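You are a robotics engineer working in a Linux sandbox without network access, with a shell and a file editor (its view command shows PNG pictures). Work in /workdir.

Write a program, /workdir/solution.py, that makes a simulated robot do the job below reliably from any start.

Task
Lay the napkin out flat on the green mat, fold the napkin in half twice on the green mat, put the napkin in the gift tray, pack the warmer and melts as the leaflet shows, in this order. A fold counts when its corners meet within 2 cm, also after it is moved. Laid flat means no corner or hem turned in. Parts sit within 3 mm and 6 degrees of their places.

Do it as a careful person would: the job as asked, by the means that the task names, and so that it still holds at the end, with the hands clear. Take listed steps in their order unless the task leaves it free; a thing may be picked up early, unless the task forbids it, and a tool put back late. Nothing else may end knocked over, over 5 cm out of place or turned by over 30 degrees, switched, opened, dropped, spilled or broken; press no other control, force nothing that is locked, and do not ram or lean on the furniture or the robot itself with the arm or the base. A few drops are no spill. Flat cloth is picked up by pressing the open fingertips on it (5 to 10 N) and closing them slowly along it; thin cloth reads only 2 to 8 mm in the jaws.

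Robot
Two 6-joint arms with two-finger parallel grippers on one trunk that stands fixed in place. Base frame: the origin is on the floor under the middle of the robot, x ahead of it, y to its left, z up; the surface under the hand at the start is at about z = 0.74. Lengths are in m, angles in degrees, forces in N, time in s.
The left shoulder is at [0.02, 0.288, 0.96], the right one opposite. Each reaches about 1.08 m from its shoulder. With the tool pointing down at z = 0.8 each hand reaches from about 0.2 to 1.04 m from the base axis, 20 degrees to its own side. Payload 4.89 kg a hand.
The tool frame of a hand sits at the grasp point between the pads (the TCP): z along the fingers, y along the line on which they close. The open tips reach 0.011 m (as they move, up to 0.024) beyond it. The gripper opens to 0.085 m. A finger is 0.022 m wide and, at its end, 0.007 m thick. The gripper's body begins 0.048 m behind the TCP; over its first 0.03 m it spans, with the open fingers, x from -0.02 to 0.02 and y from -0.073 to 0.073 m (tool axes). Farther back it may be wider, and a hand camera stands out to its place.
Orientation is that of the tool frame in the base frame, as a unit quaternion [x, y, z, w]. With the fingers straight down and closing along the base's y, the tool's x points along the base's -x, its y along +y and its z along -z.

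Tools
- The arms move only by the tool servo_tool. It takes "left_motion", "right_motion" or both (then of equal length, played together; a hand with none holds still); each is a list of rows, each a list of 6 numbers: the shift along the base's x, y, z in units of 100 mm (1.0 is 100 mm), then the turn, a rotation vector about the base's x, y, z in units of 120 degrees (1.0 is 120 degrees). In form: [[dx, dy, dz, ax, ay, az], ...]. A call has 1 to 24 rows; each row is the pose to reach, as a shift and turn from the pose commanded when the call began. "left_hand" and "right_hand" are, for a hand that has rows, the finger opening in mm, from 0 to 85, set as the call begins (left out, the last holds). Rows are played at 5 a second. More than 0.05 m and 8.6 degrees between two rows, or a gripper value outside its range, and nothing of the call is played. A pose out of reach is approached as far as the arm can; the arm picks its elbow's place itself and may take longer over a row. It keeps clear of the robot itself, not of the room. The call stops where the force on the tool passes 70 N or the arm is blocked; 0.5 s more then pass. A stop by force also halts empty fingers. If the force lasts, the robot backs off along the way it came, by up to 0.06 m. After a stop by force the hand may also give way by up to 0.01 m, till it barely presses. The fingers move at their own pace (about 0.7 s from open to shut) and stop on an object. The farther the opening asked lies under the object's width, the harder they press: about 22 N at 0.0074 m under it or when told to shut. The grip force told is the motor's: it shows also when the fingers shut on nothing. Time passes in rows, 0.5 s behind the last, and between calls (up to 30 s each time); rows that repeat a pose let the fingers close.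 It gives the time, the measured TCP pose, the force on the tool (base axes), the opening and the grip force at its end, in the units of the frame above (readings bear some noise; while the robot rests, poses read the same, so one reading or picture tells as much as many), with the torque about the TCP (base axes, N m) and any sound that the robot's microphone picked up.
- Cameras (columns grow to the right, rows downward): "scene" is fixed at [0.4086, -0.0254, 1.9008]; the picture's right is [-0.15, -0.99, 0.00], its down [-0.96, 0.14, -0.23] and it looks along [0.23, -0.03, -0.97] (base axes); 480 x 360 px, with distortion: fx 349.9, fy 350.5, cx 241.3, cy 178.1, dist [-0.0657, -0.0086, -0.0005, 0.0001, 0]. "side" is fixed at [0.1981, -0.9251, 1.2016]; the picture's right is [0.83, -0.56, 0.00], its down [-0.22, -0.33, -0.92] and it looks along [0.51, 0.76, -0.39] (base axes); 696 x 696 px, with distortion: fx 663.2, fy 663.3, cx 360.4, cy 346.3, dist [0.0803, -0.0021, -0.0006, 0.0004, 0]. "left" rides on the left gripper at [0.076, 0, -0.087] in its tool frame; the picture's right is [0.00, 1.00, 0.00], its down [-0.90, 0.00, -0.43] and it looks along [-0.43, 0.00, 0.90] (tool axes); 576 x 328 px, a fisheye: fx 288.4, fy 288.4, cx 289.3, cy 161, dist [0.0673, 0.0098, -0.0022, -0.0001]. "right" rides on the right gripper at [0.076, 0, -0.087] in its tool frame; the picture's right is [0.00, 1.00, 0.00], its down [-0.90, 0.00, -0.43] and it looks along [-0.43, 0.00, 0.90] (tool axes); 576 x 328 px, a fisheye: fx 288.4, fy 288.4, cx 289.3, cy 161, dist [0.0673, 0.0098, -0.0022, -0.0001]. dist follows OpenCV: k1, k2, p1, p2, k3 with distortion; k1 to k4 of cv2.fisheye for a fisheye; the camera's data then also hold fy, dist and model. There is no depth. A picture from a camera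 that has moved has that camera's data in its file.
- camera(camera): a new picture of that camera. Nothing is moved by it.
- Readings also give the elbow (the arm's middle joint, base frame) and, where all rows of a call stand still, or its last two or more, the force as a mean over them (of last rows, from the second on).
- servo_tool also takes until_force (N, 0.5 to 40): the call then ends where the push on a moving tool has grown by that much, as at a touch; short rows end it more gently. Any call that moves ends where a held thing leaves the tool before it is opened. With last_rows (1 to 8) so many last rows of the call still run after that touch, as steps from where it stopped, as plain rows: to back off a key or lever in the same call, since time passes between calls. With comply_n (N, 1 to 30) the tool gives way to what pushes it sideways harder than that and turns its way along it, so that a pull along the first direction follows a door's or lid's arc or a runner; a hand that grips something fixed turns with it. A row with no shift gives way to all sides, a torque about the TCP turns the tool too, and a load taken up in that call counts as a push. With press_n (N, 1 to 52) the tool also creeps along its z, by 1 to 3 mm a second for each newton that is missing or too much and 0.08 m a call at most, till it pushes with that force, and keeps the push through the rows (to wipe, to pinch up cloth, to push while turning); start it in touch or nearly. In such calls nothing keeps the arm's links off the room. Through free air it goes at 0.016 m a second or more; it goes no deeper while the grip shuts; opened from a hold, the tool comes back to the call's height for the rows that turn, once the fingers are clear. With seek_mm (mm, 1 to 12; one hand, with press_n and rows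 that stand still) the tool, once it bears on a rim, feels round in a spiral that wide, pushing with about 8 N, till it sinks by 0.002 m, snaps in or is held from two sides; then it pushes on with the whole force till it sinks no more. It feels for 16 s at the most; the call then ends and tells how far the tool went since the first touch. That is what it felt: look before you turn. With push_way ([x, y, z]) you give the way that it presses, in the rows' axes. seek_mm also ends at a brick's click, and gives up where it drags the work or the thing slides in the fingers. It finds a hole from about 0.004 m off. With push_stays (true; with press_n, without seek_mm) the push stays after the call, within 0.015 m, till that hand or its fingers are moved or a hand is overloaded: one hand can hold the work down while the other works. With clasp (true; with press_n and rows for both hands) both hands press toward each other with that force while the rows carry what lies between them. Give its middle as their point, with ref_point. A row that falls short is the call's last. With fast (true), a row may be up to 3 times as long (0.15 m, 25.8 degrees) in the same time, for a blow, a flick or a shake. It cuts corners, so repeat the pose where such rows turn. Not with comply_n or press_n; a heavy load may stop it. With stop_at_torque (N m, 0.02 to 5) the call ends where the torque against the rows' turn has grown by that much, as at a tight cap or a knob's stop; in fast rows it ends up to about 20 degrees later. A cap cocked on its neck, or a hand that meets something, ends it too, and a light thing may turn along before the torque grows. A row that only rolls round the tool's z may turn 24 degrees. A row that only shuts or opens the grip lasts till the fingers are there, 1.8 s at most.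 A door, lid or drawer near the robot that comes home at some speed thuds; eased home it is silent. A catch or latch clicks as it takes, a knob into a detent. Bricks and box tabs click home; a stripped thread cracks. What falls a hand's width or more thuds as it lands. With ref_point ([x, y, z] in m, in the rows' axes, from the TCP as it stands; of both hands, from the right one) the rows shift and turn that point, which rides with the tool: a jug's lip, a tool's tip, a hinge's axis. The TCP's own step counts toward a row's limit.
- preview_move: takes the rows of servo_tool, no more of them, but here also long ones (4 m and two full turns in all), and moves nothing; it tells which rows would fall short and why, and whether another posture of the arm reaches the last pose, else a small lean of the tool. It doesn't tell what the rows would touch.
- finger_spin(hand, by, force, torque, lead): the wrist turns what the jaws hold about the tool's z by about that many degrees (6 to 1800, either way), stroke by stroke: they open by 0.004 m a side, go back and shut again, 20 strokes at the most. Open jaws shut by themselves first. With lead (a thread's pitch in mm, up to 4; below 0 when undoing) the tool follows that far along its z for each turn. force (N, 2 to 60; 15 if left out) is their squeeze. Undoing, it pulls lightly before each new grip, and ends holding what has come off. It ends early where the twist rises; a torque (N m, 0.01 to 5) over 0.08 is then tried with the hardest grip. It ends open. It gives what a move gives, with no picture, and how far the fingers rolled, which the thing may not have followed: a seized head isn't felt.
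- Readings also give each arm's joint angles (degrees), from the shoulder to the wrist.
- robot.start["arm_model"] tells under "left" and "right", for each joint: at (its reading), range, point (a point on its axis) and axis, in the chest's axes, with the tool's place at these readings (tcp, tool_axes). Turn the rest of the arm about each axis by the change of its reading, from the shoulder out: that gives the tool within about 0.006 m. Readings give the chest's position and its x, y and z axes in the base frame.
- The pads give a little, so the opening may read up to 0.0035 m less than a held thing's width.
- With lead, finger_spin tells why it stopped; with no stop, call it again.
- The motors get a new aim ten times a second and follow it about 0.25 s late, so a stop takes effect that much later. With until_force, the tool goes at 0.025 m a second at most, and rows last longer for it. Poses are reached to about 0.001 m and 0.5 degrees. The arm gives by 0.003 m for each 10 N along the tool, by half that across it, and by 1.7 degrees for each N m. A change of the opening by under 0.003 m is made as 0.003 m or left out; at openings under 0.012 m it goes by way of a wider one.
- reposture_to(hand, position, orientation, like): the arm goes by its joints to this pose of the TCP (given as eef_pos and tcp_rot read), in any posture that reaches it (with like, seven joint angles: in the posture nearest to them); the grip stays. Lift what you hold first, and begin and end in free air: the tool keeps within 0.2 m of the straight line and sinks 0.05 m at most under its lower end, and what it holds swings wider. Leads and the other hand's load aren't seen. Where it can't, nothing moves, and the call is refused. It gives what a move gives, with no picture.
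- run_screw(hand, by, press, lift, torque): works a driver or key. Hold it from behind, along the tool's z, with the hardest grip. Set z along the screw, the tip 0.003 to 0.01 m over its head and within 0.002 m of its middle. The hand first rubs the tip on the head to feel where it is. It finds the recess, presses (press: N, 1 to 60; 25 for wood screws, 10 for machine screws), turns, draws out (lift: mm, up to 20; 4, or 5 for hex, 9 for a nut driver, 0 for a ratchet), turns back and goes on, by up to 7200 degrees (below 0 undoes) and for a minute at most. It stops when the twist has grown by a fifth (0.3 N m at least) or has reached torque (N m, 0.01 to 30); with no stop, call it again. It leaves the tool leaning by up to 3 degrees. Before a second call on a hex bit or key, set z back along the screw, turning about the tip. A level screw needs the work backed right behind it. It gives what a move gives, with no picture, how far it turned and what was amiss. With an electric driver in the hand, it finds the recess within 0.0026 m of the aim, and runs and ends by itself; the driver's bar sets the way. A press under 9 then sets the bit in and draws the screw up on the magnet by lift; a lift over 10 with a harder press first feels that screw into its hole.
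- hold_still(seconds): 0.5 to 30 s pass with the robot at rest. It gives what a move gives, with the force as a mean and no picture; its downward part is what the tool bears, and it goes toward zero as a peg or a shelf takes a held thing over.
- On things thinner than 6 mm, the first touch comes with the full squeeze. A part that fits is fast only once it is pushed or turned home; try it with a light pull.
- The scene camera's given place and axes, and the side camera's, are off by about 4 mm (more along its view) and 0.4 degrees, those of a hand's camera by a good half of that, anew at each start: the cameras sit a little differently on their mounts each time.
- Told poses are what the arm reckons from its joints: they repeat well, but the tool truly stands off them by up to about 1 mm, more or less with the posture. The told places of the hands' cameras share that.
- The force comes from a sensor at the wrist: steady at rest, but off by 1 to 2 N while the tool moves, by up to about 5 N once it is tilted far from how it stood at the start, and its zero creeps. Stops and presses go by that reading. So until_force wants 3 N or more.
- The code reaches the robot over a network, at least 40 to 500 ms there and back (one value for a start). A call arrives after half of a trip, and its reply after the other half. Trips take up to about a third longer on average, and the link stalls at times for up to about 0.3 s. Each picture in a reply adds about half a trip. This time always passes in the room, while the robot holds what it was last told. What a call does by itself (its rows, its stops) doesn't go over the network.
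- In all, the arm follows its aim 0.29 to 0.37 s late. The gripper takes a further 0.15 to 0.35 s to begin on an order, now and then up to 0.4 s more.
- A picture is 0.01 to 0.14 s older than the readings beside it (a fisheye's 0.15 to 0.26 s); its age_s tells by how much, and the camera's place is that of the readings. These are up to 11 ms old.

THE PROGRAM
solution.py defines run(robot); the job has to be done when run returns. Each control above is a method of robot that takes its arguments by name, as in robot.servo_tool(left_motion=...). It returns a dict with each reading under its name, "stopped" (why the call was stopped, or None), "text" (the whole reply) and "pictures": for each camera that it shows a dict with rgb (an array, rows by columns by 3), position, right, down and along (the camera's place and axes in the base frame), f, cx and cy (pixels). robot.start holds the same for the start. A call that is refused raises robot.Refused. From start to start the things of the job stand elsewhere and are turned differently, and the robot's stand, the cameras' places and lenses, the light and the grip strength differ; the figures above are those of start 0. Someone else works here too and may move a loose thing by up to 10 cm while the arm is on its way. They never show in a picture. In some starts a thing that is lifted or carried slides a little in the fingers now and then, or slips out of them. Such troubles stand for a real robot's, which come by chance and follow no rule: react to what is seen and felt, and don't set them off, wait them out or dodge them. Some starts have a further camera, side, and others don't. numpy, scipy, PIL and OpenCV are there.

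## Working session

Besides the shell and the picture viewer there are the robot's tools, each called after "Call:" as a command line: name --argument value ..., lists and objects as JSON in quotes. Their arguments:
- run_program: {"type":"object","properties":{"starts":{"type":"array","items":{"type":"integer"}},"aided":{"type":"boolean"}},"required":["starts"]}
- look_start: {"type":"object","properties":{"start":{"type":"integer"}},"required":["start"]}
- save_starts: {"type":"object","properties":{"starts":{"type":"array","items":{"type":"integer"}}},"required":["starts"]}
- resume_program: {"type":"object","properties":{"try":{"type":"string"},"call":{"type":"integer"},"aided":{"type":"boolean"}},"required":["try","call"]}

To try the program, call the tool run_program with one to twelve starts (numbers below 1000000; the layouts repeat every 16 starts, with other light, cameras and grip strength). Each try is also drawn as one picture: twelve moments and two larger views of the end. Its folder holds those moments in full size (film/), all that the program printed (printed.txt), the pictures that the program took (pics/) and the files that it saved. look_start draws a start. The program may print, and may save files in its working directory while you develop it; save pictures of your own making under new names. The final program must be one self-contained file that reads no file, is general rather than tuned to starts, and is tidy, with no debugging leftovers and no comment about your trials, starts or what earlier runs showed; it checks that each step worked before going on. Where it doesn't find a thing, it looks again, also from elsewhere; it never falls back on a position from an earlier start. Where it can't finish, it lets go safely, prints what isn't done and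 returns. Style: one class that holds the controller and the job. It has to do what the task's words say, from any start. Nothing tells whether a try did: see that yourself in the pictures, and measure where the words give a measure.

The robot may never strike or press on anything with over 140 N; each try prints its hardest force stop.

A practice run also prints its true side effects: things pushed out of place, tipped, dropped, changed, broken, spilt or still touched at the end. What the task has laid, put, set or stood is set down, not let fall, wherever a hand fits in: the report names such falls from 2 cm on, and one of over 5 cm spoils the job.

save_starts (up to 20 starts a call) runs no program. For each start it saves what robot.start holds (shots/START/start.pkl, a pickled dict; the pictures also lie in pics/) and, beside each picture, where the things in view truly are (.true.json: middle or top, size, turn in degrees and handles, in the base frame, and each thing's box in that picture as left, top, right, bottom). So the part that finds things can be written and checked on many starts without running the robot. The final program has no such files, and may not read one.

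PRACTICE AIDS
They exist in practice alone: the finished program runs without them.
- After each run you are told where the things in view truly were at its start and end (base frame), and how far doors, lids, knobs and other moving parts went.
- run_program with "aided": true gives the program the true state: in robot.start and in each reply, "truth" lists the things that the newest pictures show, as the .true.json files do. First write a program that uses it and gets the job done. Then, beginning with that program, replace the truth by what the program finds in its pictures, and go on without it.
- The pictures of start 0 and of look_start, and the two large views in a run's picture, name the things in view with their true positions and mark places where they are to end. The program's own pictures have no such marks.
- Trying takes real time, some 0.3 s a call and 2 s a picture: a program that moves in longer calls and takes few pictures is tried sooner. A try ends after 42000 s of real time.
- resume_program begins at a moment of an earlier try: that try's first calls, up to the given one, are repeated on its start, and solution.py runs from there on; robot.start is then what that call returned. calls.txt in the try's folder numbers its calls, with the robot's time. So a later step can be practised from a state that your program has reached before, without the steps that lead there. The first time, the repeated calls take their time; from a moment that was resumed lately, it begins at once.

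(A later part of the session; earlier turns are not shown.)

```bash
cd /workdir && cat src/a_head.py src/b_motion.py src/g_job.py src/z_dev.py src/x_common.py src/run31.py
```

```text
"""Spread, fold and pack a napkin, then pack a melt warmer and its wax melts into a gift tray."""
from collections import namedtuple
from functools import partial

import cv2
import numpy as np
from scipy import ndimage, optimize
from scipy.spatial.transform import Rotation

HANDS = ("left", "right")
TABLE = 0.74
SHOULDER_Z = 0.96
ARM_AXIS = {"left": np.array([0.06, 0.42]), "right": np.array([0.06, -0.42])}
WRIST_TURN = 173.0     # how far a hand turns either way from the plane of its arm
TIP = 0.023            # how far nearly shut fingertips reach beyond the TCP
MAT = 0.44
NAPKIN = 0.335
INSET = 0.027          # how far from its tip a corner is pinched
NAPKIN_TIME = 1800.0   # the clock time after which the napkin is given up
CELL = 0.0015          # metres per pixel in top views of the mat
HEM_HELD = 0.035       # how much of the hem is in the jaws for the second fold
FOLD_HELD = 0.062      # how much of the last fold is in the jaws on the way to the tray


def unit(degrees):
    return np.array([np.cos(np.radians(degrees)), np.sin(np.radians(degrees))])


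def heading(v):
    return float(np.degrees(np.arctan2(v[1], v[0])))


def wrap(degrees, period=360.0):
    return (degrees + period / 2) % period - period / 2


def norm(v):
    return np.linalg.norm(v, axis=-1)


def disc(radius):
    size = 2 * int(round(radius)) + 1
    return cv2.getStructuringElement(cv2.MORPH_ELLIPSE, (size, size))


def project(pic, points):
    """Pixels at which a picture shows points of the base frame."""
    d = np.asarray(points, float) - pic["position"]
    x, y, z = d @ pic["right"], d @ pic["down"], d @ pic["along"]
    k = pic.get("dist", np.zeros(5))
    if pic.get("model") == "fisheye":
        r = np.maximum(np.hypot(x, y), 1e-9)
        t = np.arctan2(r, z)
        s = t * np.polyval([k[3], k[2], k[1], k[0], 1.0], t * t) / r
        u, v = x * s, y * s
    else:
        a, b = x / np.maximum(z, 1e-3), y / np.maximum(z, 1e-3)
        r2 = np.minimum(a * a + b * b, 1.5)
        s = np.polyval([k[4], k[1], k[0], 1.0], r2)
        u = a * s + 2 * k[2] * a * b + k[3] * (r2 + 2 * a * a)
        v = b * s + k[2] * (r2 + 2 * b * b) + 2 * k[3] * a * b
    return np.stack([u * pic["f"] + pic["cx"], v * pic.get("fy", pic["f"]) + pic["cy"]], -1)


def grid(centre, half_x, half_y, cell):
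    """The x and y of every pixel of a top view; rows run along x, columns along y."""
    xs = centre[0] + np.arange(-round(half_x / cell), round(half_x / cell) + 1) * cell
    ys = centre[1] + np.arange(-round(half_y / cell), round(half_y / cell) + 1) * cell
    return np.stack(np.meshgrid(xs, ys, indexing="ij"), -1)


def top_view(pic, xy, z):
    """The picture's colours on the level z, and which of them the camera really sees."""
    uv = project(pic, np.concatenate([xy, np.full(xy.shape[:-1] + (1,), z)], -1)).astype(np.float32)
    seen = cv2.remap(pic["free"], uv[..., 0], uv[..., 1], cv2.INTER_LINEAR) == 255
    rgb = cv2.remap(np.ascontiguousarray(pic["rgb"]), uv[..., 0], uv[..., 1], cv2.INTER_LINEAR)
    return rgb.astype(np.float32), seen


def tints(rgb):
    """Red over green and green over blue, as logarithms: they hardly change with shade."""
    logs = np.log(rgb + 8.0)
    return logs[..., 0] - logs[..., 1], logs[..., 1] - logs[..., 2]


def terracotta(rgb):
    """Which pixels have the napkin's colour, also where the red is overexposed."""
    red, yellow = tints(rgb)
    return (red > np.interp(rgb[..., 0], [235, 252], [0.4, 0.3])) & (red > 0.75 * yellow)


def largest(mask, weight=None):
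    labels, count = ndimage.label(mask)
    if not count:
        return np.zeros(mask.shape, bool)
    sizes = ndimage.sum(mask if weight is None else weight, labels, np.arange(1, count + 1))
    return labels == 1 + np.argmax(sizes)


class GiftPacker:
    """The controller and the job.

    A pose is [x, y, z, yaw, lean x, lean y]. Yaw is the heading of the hand: its camera trails
    and its jaws close across it. Lean is the level way in which the fingers point, in degrees.
    """

    def __init__(self, robot):
        self.robot = robot
        self.now = robot.start
        self.mat = None
        self.twist = {}
        self.tips_tried = []
        self.hems_tried = []
        self.camera_errors = {}
        self.tray = None
        self.loose = {}
        self.packed = []

    # ------------------------------------------------------------------ motion

    @staticmethod
    def attitude(pose):
        lean = Rotation.from_rotvec([pose[5], -pose[4], 0.0], degrees=True)
        return lean * Rotation.from_euler("yz", [180.0, pose[3]], degrees=True)

    @staticmethod
    def facing(hand, xy):
        """The heading of the arm's plane when the hand is over xy."""
        out = xy - ARM_AXIS[hand]
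        offset = np.degrees(np.arcsin(min(0.134 / norm(out), 1.0)))
        return heading(out) + (offset if hand == "left" else -offset)

    def pose(self, hand):
        place, turn = np.array(self.now[hand + "_eef_pos"]), Rotation.from_quat(self.now[hand + "_tcp_rot"])
        along = turn.apply([0.0, 0.0, 1.0])
        lean = along[:2] / max(norm(along[:2]), 1e-9) * np.degrees(np.arccos(np.clip(-along[2], -1, 1)))
        upright = Rotation.from_rotvec([-lean[1], lean[0], 0.0], degrees=True) * turn
        about = self.facing(hand, place[:2]) + self.now[hand + "_joint angles"][-1] * (1 if hand == "left" else -1)
        return np.array([*place, about + wrap(heading(upright.apply([-1.0, 0.0, 0.0])) - about), *lean])

    def width(self, hand):
        return self.now[hand + "_width"]

    def reaches(self, hand, pose):
        along = self.attitude(pose).apply([0.0, 0.0, 1.0])
        wrist = np.asarray(pose[:3]) - 0.242 * along
        out = wrist[:2] - ARM_AXIS[hand]
        pitch = np.arctan2(along[:2] @ out / norm(out), -along[2])
        radius = np.sqrt(max(out @ out - 0.134 ** 2, 0.0))
        return np.hypot(radius - 0.1 * np.cos(pitch), wrist[2] - 0.1 * np.sin(pitch) - SHOULDER_Z) < 0.802

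    def placed(self, xy, z, yaw, lean, ahead=0.0):
        """The pose that puts the point `ahead` of the TCP at xy and z."""
        pose = np.array([*xy, z, yaw, *lean])
        pose[:3] -= self.attitude(pose).apply([0.0, 0.0, ahead])
        return pose

    def aim(self, hand, xy, z, yaw=0.0, lean=(0.0, 0.0), ahead=0.0):
        """Like placed, but where the arm would fall short the hand leans outward as needed."""
        facing, out = self.facing(hand, xy), unit(heading(xy - ARM_AXIS[hand]))
        yaw = np.clip(yaw, facing - WRIST_TURN, facing + WRIST_TURN)
        for more in range(0, 62, 2):
            pose = self.placed(xy, z, yaw, np.asarray(lean) + more * out, ahead)
            if self.reaches(hand, pose):
                break
        return pose

    def raised(self, hand, z):
        pose = self.pose(hand)
        return self.aim(hand, pose[:2], max(z, pose[2]), pose[3], pose[4:])

    def call(self, name, **arguments):
        self.now = getattr(self.robot, name)(**arguments)
        return self.now["stopped"]

    def go(self, paths, speed=0.24, grip=None, **options):
        """Take the hands through lists of poses together. Returns why the move stopped, or None."""
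        paths = {hand: [self.pose(hand), *np.atleast_2d(path)] for hand, path in paths.items()}
        count = max(len(path) for path in paths.values())
        paths = {hand: np.array(path + path[-1:] * (count - len(path))) for hand, path in paths.items()}
        spans = np.full(count - 1, 1e-3)
        for path in paths.values():
            turns = Rotation.concatenate([self.attitude(pose) for pose in path])
            steps = np.diff(path, axis=0)
            angles = np.maximum(np.degrees((turns[1:] * turns[:-1].inv()).magnitude()), norm(steps[:, 3:]))
            spans = np.maximum(spans, np.maximum(norm(steps[:, :3]) / speed, angles / 40.0))
        knots = np.concatenate([[0.0], np.cumsum(spans)])
        pace = np.ones(int(np.ceil(knots[-1] / 0.2)) + (knots[-1] > 0.3))
        pace[[0, -1]] = 0.5
        times = np.cumsum(pace) / pace.sum() * knots[-1]
        poses = {hand: np.array([np.interp(times, knots, column) for column in path.T]).T
                 for hand, path in paths.items()}
        origin = {hand: path[0] for hand, path in paths.items()}
        for part in np.array_split(np.arange(len(times)), -(-len(times) // 24)):
            arguments = dict(options)
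            for hand in paths:
                back = self.attitude(origin[hand]).inv()
                arguments[hand + "_motion"] = [
                    [*((pose[:3] - origin[hand][:3]) * 10).tolist(),
                     *((self.attitude(pose) * back).as_rotvec(degrees=True) / 120).tolist()]
                    for pose in poses[hand][part]]
                if grip and hand in grip:
                    arguments[hand + "_hand"] = float(grip[hand])
                origin[hand] = poses[hand][part[-1]]
            if self.call("servo_tool", **arguments):
                return self.now["stopped"]
        short = max(norm(self.pose(hand)[:3] - path[-1, :3]) for hand, path in paths.items())
        return "fell short" if short > 0.015 else None

    def stay(self, hands, rows=1, grip=None, **options):
        """Rows that stand still: to open, shut or press."""
        for hand in hands:
            options[hand + "_motion"] = [[0.0] * 6] * rows
            if grip is not None:
                options[hand + "_hand"] = float(grip)
        return self.call("servo_tool", **options)

    def look(self, camera):
        return self.unmasked(camera, self.robot.camera(camera=camera)["pictures"][camera])

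    def unmasked(self, camera, pic):
        """The picture with "free" added: the pixels that the camera's own fingers do not cover."""
        free = np.full(pic["rgb"].shape[:2], 255, np.uint8)
        if camera in HANDS:
            pose, half = self.pose(camera), self.width(camera) / 2
            tip = 0.027 - 0.014 * (half / 0.0425) ** 3
            for side in (-1, 1):
                for x, ys, zs in ((0.013, (-0.003, 0.011), (-0.03, tip)), (0.018, (0.0, 0.018), (-0.04, tip - 0.022)),
                                  (0.022, (-0.006, 0.034), (-0.06, tip - 0.036))):
                    box = [(sx * x, side * (half + y), z) for sx in (-1, 1) for y in ys for z in zs]
                    pixels = project(pic, pose[:3] + self.attitude(pose).apply(box))
                    cv2.fillConvexPoly(free, cv2.convexHull(pixels.astype(np.int32)), 0)
        lab = cv2.cvtColor(np.asarray(pic["rgb"], np.float32) / 255, cv2.COLOR_RGB2Lab) * np.float32([0.7, 1, 1])
        pic = dict(pic, free=free, lab=cv2.GaussianBlur(lab, (0, 0), 0.7))
        return nudged(pic, self.camera_errors[camera]) if camera in self.camera_errors else pic


    # ------------------------------------------------------------------ the job

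    def find_mat(self):
        pics = [self.unmasked(camera, self.robot.start["pictures"][camera]) for camera in ("scene", "left")]
        for xy in ((0.55, 0.15), (0.7, 0.35), (0.7, 0.0)):
            self.mat = self.spot_mat(pics)
            if self.mat is not None:
                return True
            pics.append(self.view(np.array(xy), 1.15, 0, "left"))
        return False

    def get_bearings(self):
        """Find the mat and the tray, and learn how both hand cameras sit."""
        if not self.find_mat():
            return False
        self.go({"left": self.park("left")})
        if not self.find_tray():
            return False
        self.go({"right": [self.raised("right", 0.95), self.aim("right", self.on_mat(-0.2, -0.62), 1.0)]})
        self.fit_sockets("left")
        return True

    def pack_napkin(self):
        """Spread, fold and stow the napkin. Each look at it decides what comes next."""
        folds = None
        while self.now["clock"] < NAPKIN_TIME:
            cloth = self.survey()
            if cloth is None:
                folds = None
                if not self.fetch():
                    return False
                continue
            slack = np.interp(self.now["clock"], [400, 900], [0.0, 0.005])
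            before, folds = folds, 0 if self.is_flat(cloth, slack) else None
            for times in (1, 2):
                if before in (times - 1, times) and self.is_folded(cloth, times, slack):
                    folds = times
            self.describe(cloth, folds)
            if folds is None:
                done = self.spread(cloth)
            elif folds < 2:
                self.hems_tried = []
                done = self.turn_over(cloth) if folds else self.drape(cloth)
            else:
                done = self.find_tray() and self.stow(cloth)
                if done and self.is_stowed(0.23):
                    return True
            if not done:
                self.note("abandon", shot=True)
                self.abandon()
        return False

    def clear_hands(self):
        self.go({hand: [self.raised(hand, 0.9), self.park(hand)] for hand in HANDS})

    def work(self):
        steps = {"finding the mat and the tray": self.get_bearings, "the napkin": self.pack_napkin,
                 "finding the sockets": self.find_tray}
        steps.update({"the " + name: partial(self.pack, name) for name in PARTS})
        try:
            for name, step in list(steps.items()):
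                if not step():
                    break
                del steps[name]
        except self.robot.Refused as refusal:
            print("The robot refused a move:", refusal)
            self.put_down()
        if self.mat is not None:
            self.clear_hands()
        print("Not done: " + ", ".join(steps) if steps else "The gift tray is packed.")

    def put_down(self):
        """Lower whatever a hand still holds until it touches, and let it go."""
        for hand in HANDS:
            if self.now[hand + "_grasp_force"] > 2:
                pose = self.pose(hand)
                self.go({hand: pose + (TABLE + TIP - pose[2]) * UP}, speed=0.025, until_force=5)
                self.stay([hand], grip=min(1000 * self.width(hand) + 12, 85))


def run(robot):
    GiftPacker(robot).work()


import time, json, os
class Dev(GiftPacker):
    CAP=5400; STEPS=[]; BACK=0.037; IRON=True
    STROKE=[(0.016,0.01,0.0),(0.024,0.022,0.004),(0.035,0.02,0.01),(0.042,0.013,0.014),(0.046,0.006,0.016)]
    def __init__(self, robot):
        super().__init__(robot); self.t0=time.time(); self.k=0; self.truth=robot.start.get('truth'); self.logf=open('log.txt','w'); self.released=None; self.npic=0
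    def w(self,*a): print(f"[{time.time()-self.t0:.0f}s c{self.now['clock']}]",*a,file=self.logf,flush=True)
    def call(self,name,**a):
        if time.time()-self.t0>self.CAP: raise TimeoutError
        r=super().call(name,**a); n=self.now
        self.w('  ',name,{k:(len(v) if k.endswith('motion') else v) for k,v in a.items()},'STOP '+str(r) if r else '',*[f"|{h[0]} {np.round(self.pose(h),4).tolist()[:3]}{np.round(self.pose(h)[3:]).tolist()} F{n[h+'_ft_force']} w{n[h+'_width']} g{n[h+'_grasp_force']}" for h in HANDS if h+'_motion' in a])
        known=('clock','left','right','chest')
        for line in n['text'].split('\n'):
            if not line.startswith(known): self.w('      TEXT',line[:300])
        return r
    def look(self,camera):
        r=self.robot.camera(camera=camera); self.truth=r.get('truth') or self.truth; self.npic+=1
        self.w('   look',camera,self.npic); self.pic=self.unmasked(camera,r['pictures'][camera])
        with open('truth.txt','a') as f: print(json.dumps({'cam':camera,'n':self.npic,'pos':list(self.pic['position']),'truth':r.get('truth'),'mat':None if self.mat is None else list(self.mat),**{h:[list(self.pose(h)),self.width(h)] for h in HANDS}}),file=f)
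        return self.pic
    def shots(self,hands=HANDS):
        for h in hands: self.look(h)
    def true(self,name):
        for t in self.truth or []:
            if t['name']==name and 'top' not in t: return t
    def describe(self,cloth,folds):
        corners,(sides,stray)=self.corners(cloth),self.measure(cloth)
        self.note(f"SEEN {folds} "+" ".join("%.1f"%c["flaw"] for c in corners)+f" {np.round(sides*1000).astype(int)} {stray:.3f}",cloth,[c["tip"] for c in corners])
    def note(self,text,cloth=None,marks=(),side=False,shot=False):
        if shot: self.shots()
        if side:
            try: self.look('side')
            except Exception: self.look('scene')
        n=self.true('napkin'); self.k+=1
        self.w(f'N{self.k}',text,'' if cloth is None else f"area {cloth['area']:.4f}",'' if not n else f"TRUE open {n['lies_open']} top {n['top_z']} "+str(np.round((np.array(n['own_corners'])-[*self.mat,TABLE])*1000).astype(int).tolist()))
        if cloth is not None:
            im=cloth['rgb'].astype(np.uint8).copy(); o=cloth['xy'][0,0]
            px=lambda p:(int((p[1]-o[1])/CELL),int((p[0]-o[0])/CELL))
            for p in marks: cv2.circle(im,px(p),7,(0,0,255),2)
            if n:
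                for p in n['own_corners']: cv2.circle(im,px(p),3,(0,255,255),-1)
            im=np.ascontiguousarray(im[::-1,::-1][50:,40:]); cv2.putText(im,text[:30],(3,50),0,0.7,(255,255,255),2)
            cv2.imwrite(f'n{self.k:02d}.png',im[...,::-1])
TN={'tealight':'beeswax tealight','warmer':'melt warmer','dish':'warmer dish',**{k+' melt':k+' wax melt' for k in ('red','pink','orange','purple','green')}}
def _report(self,name,what,state,*more):
    t=self.true(TN[name])
    self.w('P',name,what,None if state is None else f"{np.round(state[:3]*1000,1).tolist()} tilt {tilt_of(state):.0f}",*more,'' if not t else f"TRUE {t['centre']} {t['tilt']}"+('' if state is None else f" err {np.round((state[:3]-t['centre'])*1000,1).tolist()}"))
Dev.report=_report; Dev.OFF={}
def _go(self,paths,speed=0.24,grip=None,**o):
    r=GiftPacker.go(self,paths,speed,grip,**o)
    for h,p in paths.items():
        d=self.pose(h)-np.atleast_2d(p)[-1]
        if not r and (norm(d[:3])>0.004 or norm(d[3:])>2.5): self.w('SHORT',h,np.round(d,3).tolist())
    return r
Dev.go=_go
def start_no(): return int(os.getcwd().split('start')[-1].split('_')[0].split('/')[0]) if 'start' in os.getcwd() else 0

def reach(w): return 0.0245-0.057*(0.9954-np.sqrt(1-(w/114-0.096)**2))
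def tn(c,text,cam='scene'):
    c.look(cam); c.note(text)
def tc(c): return np.array(c.true('napkin')['own_corners'])[:,:2]
def pair(c,mid,up,line,span,pitch,lean=(0,0),ahead=TIP,yaws=None):
    """hands on a line that runs from the left hand to the right one"""
    out={}
    for h,s,way,p in (('left',-1,line,pitch[0]),('right',1,line+180,pitch[1])):
        now=c.pose(h)[3] if yaws is None else yaws[h]
        out[h]=c.aim(h,mid+s*span/2*unit(line),TABLE+up+0.011*abs(np.sin(np.radians(p))),now+wrap(way-now,180),p*unit(way)+lean,ahead)
    return out
def shift(c,v,dz=0.0,**k):
    row=[[*(v*10).tolist(),dz*10,0,0,0]]
    return c.call('servo_tool',left_motion=row,right_motion=row,**k)
def scoop(c,a,b,inward,deep,gap,tilt,pitch,yaws,force=4,steps=1):
    """a, b: points of the fold for left and right; inward: way into the cloth"""
    line=heading(b-a); span=norm(b-a); w=(deep+gap)*1000; u=unit(inward); mid=(a+b)/2+(deep-gap)/2*u
    c.go({h:[c.raised(h,0.84),p] for h,p in pair(c,mid,0.05,line,span,pitch,tilt*u,yaws=yaws).items()},grip=dict.fromkeys(HANDS,w))
    c.go(pair(c,mid,0.005,line,span,pitch,tilt*u),0.15); c.bear_down(HANDS,force); c.shots()
    if steps>1:
        shift(c,u*(w-16)/2000,left_hand=16.0,right_hand=16.0,press_n=force); w=16; c.shots()
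    shift(c,u*(w/2000-0.002),left_hand=0.0,right_hand=0.0,press_n=force); c.shots(); c.note('scooped')
def scoop2(c,a,b,inward,deep,gap,tilt,pitch,yaws,force=4,mid_w=36,more=5):
    line=heading(b-a); span=norm(b-a); w=(deep+gap)*1000; u=unit(inward); mid=(a+b)/2+(deep-gap)/2*u
    c.go({h:[c.raised(h,0.84),p] for h,p in pair(c,mid,0.05,line,span,pitch,tilt*u,yaws=yaws).items()},grip=dict.fromkeys(HANDS,w))
    c.go(pair(c,mid,0.004+reach(w)-TIP,line,span,pitch,tilt*u),0.15); c.bear_down(HANDS,force); c.shots()
    shift(c,u*(w-mid_w)/2000,left_hand=float(mid_w),right_hand=float(mid_w),press_n=force); c.shots(); c.note('half')
    row=[[*(u*(mid_w/2000-0.004)*10).tolist(),0,more*u[1]/120,-more*u[0]/120,0]]
    c.call('servo_tool',left_motion=row,right_motion=row,left_hand=0.0,right_hand=0.0,press_n=force); c.shots(); c.note('scooped')
def gather(c,hands,w,force=3.2,step=4.5):
    c.bear_down(hands,force)
    for o in np.linspace(w,13,int(round((w-13)/step))+1)[1:]: c.stay(hands,grip=o,press_n=force)
    c.stay(hands,grip=0,press_n=force)
def smooth(c,hands,w,way,force=3.2,steps=4):
    """open under press while the inner finger stays put"""
    c.bear_down(hands,force)
    for o in np.linspace(14,w,steps):
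        a={}
        for h in hands:
            a[h+'_motion']=[[*(unit(way)*(o/1000-c.width(h))*5).tolist(),0,0,0,0]]; a[h+'_hand']=float(o)
        c.call('servo_tool',press_n=force,**a)
def tipat(c,h,xy,up,way,pitch=0.0,w=0.0):
    now=c.pose(h)[3]
    return c.aim(h,xy,TABLE+up+0.011*abs(np.sin(np.radians(pitch))),now+wrap(way-now,180),pitch*unit(way),reach(w) if w else TIP)
def probe(c,poses):
    a={}
    for h,p in poses.items():
        o=c.pose(h); a[h+'_motion']=[[*((p[:3]-o[:3])*10).tolist(),*((c.attitude(p)*c.attitude(o).inv()).as_rotvec(degrees=True)/120).tolist()]]
    try: return c.robot.preview_move(**a)['text'][:200]
    except Exception as e: return repr(e)
def plough(c,edges,inward,deep,stack,pitch,yaws,force=5,gap=0.008,step=0.007):
    """edges: hand -> point of the edge"""
    u=unit(inward)
    def geo(h,w,lift):
        th=np.arcsin(min(lift/(w+0.007),0.2)); p=pitch[h]
        return c.aim(h,edges[h]+(deep-w/2)*u,TABLE+(w/2+0.007)*np.sin(th)+0.011*abs(np.sin(np.radians(p))),yaws[h],np.degrees(th)*u+p*unit(yaws[h]),reach(w*1000))
    w0=deep+gap; P={h:geo(h,w0,stack+0.0005) for h in edges}; up=lambda z: np.array([0,0,z,0,0,0])
    if c.go({h:[c.raised(h,0.84),P[h]+up(0.04)] for h in edges},grip=dict.fromkeys(edges,w0*1000)): return False
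    c.go({h:P[h]+up(0.002) for h in edges},0.15); c.bear_down(edges,force)
    ws=list(np.linspace(w0,0.013,int(round((w0-0.013)/step))+1)[1:])+[0.004]
    for k,w in enumerate(ws):
        a={}
        for h in edges:
            Q=geo(h,w,stack+0.0005+0.0002*k)
            a[h+'_motion']=[[*((Q[:3]-P[h][:3])*10).tolist(),*((c.attitude(Q)*c.attitude(P[h]).inv()).as_rotvec(degrees=True)/120).tolist()]]; a[h+'_hand']=float(w*1000*(w>0.01)); P[h]=Q
        c.call('servo_tool',press_n=force,**a)
        if k==1: c.look('left'); c.note('half')
    c.shots(); c.note('ploughed')
    return True
def run(robot):
    c=Dev(robot); c.fits=[]; c.CAP=4200; c.LAND=0.014; c.PASSES=[(0.006,0.0),(0.016,0.012),(0.016,0.012)]
    try: c.work()
    except TimeoutError: print('cap')
```

```bash
cd /workdir && cat src/c_cloth_vision.py
```

```text
    # ------------------------------------------------------------------ seeing the mat and the napkin

    @staticmethod
    def spot_mat(pics):
        """The middle of the green square, from pictures that may each show only part of it."""
        cell = 0.004
        xy = grid((0.7, 0.1), 0.55, 0.7, cell)
        votes = np.zeros(xy.shape[:2], np.float32)
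        for pic in pics:
            rgb, seen = top_view(pic, xy, TABLE)
            red, yellow = tints(cv2.GaussianBlur(rgb, (0, 0), 1.0))
            green = seen & (red < -0.1) & (yellow > 0.22)
            votes += cv2.morphologyEx(green.astype(np.uint8), cv2.MORPH_OPEN, disc(2))
        side = int(round(MAT / cell)) | 1
        inside = cv2.boxFilter(np.minimum(votes, 1.0), -1, (side, side), borderType=cv2.BORDER_CONSTANT)
        if inside.max() < 0.3:
            return None
        return xy[inside > inside.max() - 0.002].mean(0)

    @staticmethod
    def napkin_mask(pic, xy, z):
        """Where the level z shows the napkin's terracotta, with the stripes between."""
        rgb, seen = top_view(pic, xy, z)
        rgb = cv2.GaussianBlur(rgb, (0, 0), 0.8)
        strong = seen & terracotta(rgb) & (rgb[..., 0] > 45)
        return cv2.morphologyEx(strong.astype(np.uint8), cv2.MORPH_CLOSE, disc(5)) > 0

    def see_cloth(self, pic):
        """The napkin as seen from above: its mask, its area and its outline."""
        xy = grid(self.mat + (0.07, 0.08), 0.30, 0.31, CELL)
        rgb, seen = top_view(pic, xy, TABLE + 0.003)
        rgb = cv2.GaussianBlur(rgb, (0, 0), 0.8)
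        red = tints(rgb)[0]
        on_mat = seen & (np.abs(xy - self.mat).max(-1) < MAT / 2 - 0.007)
        green = on_mat & (red < -0.08)
        if green.sum() < 500:
            return None
        mat_red, mat_light = np.median(red[green]), np.median(rgb[..., 1][green])
        strong = seen & (terracotta(rgb) | on_mat & (red > 0.22)) & (rgb[..., 0] > 0.3 * mat_light)
        pale = on_mat & (red > 0.2 * mat_red) & ((rgb[..., 0] > 0.95 * mat_light) | (red > 0.25))
        strong = cv2.morphologyEx(strong.astype(np.uint8), cv2.MORPH_CLOSE, disc(5)) > 0
        mask = cv2.morphologyEx((strong | pale).astype(np.uint8), cv2.MORPH_OPEN, disc(1)) > 0
        labels, count = ndimage.label(mask)
        sizes = ndimage.sum(strong & on_mat, labels, np.arange(count + 1)) * CELL ** 2
        mask = ndimage.binary_fill_holes(mask & (sizes > 0.0003)[labels])
        rim = mask & ~ndimage.binary_erosion(mask) & ndimage.binary_erosion(seen, iterations=3)
        if rim.sum() < 20:
            return None
        return {"xy": xy, "rgb": rgb, "mask": mask, "area": mask.sum() * CELL ** 2, "outline": xy[rim]}

    @staticmethod
    def inward_at(cloth, point, radius=0.045):
        """The way from a point of the outline into the napkin, and how much of a disc there it fills."""
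        near = cloth["xy"][cloth["mask"]] - point
        near = near[norm(near) < radius]
        if not len(near):
            return 0.0, 0.0
        return heading(near.mean(0)), len(near) * CELL ** 2 / (np.pi * radius ** 2)

    @staticmethod
    def edges_round(outline, tip, inward, nearest, farthest):
        """The angle between the two edges at some distance from a tip, and the point where they would meet."""
        ring = outline[(norm(outline - tip) > nearest) & (norm(outline - tip) < farthest)]
        across = (ring - tip) @ unit(inward + 90)
        edges = []
        for points in (ring[across > 0], ring[across <= 0]):
            if len(points) < 8:
                return 0.0, tip
            middle = points.mean(0)
            way = np.linalg.svd(points - middle, full_matrices=False)[2][0]
            edges.append((middle, way * np.sign(way @ (middle - tip))))
        (first, one), (second, other) = edges
        angle = abs(wrap(heading(one) - heading(other)))
        if not 30 < angle < 150:
            return angle, tip
        return angle, first + one * np.linalg.solve(np.column_stack([one, -other]), second - first)[0]

    def corner_near(self, cloth, place, inward, within):
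        """The tip of the outline near a place, and how far it is from being a plain square corner."""
        outline = cloth["outline"]
        near = outline[norm(outline - place) < within]
        if len(near) < 8:
            return None
        tip = near[np.argmin(near @ unit(inward))]
        angle = self.edges_round(outline, tip, inward, 0.008, 0.04)[0]
        wide, apex = self.edges_round(outline, tip, inward, 0.04, 0.11)
        cut = (tip - apex) @ unit(inward)
        flaw = max((angle - 90) / 24, (90 - angle) / 42, abs(wide - 90) / 16, cut / 0.011, norm(tip - apex) / 0.018)
        return {"tip": tip, "inward": inward, "angle": angle, "wide": wide, "gap": cut, "flaw": flaw, "clean": flaw < 1.35}

    @staticmethod
    def square_corner(cloth, tip, ways):
        """Where two edges meet that run along ways from about a tip; the tip itself if they are not seen."""
        for within in (0.025, 0.012):
            local = (cloth["outline"] - tip) @ ways.T
            edges = [local[(np.abs(local[:, 1 - k] - 0.026) < 0.016) & (np.abs(local[:, k]) < within), k] for k in (0, 1)]
            if min(map(len, edges)) < 8:
                break
            tip = tip + [np.median(edge) for edge in edges] @ ways
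        return tip

    def corners(self, cloth):
        """The four corners of a napkin that lies roughly square, counterclockwise from the near left one."""
        turn = wrap(cv2.minAreaRect(cloth["outline"].astype(np.float32) * 1000)[2], 90)
        return [self.corner_near(cloth, self.mat, inward, 1.0) for inward in turn - 45 + 90 * np.arange(4)]

    def measure(self, cloth):
        """The lengths of the four sides, and how far the outline strays from them."""
        tips = np.array([corner["tip"] for corner in self.corners(cloth)])
        sides = np.roll(tips, -1, 0) - tips
        inside = np.min([(cloth["outline"] - tip) @ unit(heading(side) + 90) for tip, side in zip(tips, sides)], 0)
        return norm(sides), np.abs(inside).max()

    def is_flat(self, cloth, slack):
        corners, (sides, stray) = self.corners(cloth), self.measure(cloth)
        return (all(corner["clean"] and np.abs(corner["tip"] - self.mat).max() < MAT / 2 for corner in corners)
                and sides.min() > NAPKIN - 0.019 - 2 * slack and stray < 0.012 + slack
                and cloth["area"] > 0.91 * NAPKIN ** 2)

    def is_folded(self, cloth, times, slack):
        sides, stray = self.measure(cloth)
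        wanted = NAPKIN / 2 * np.array([1, 2, 1, 2] if times == 1 else [1, 1, 1, 1])
        return np.abs(sides - wanted).max() < 0.024 + 2 * slack and stray < 0.014 + 0.003 * times + 2 * slack
```

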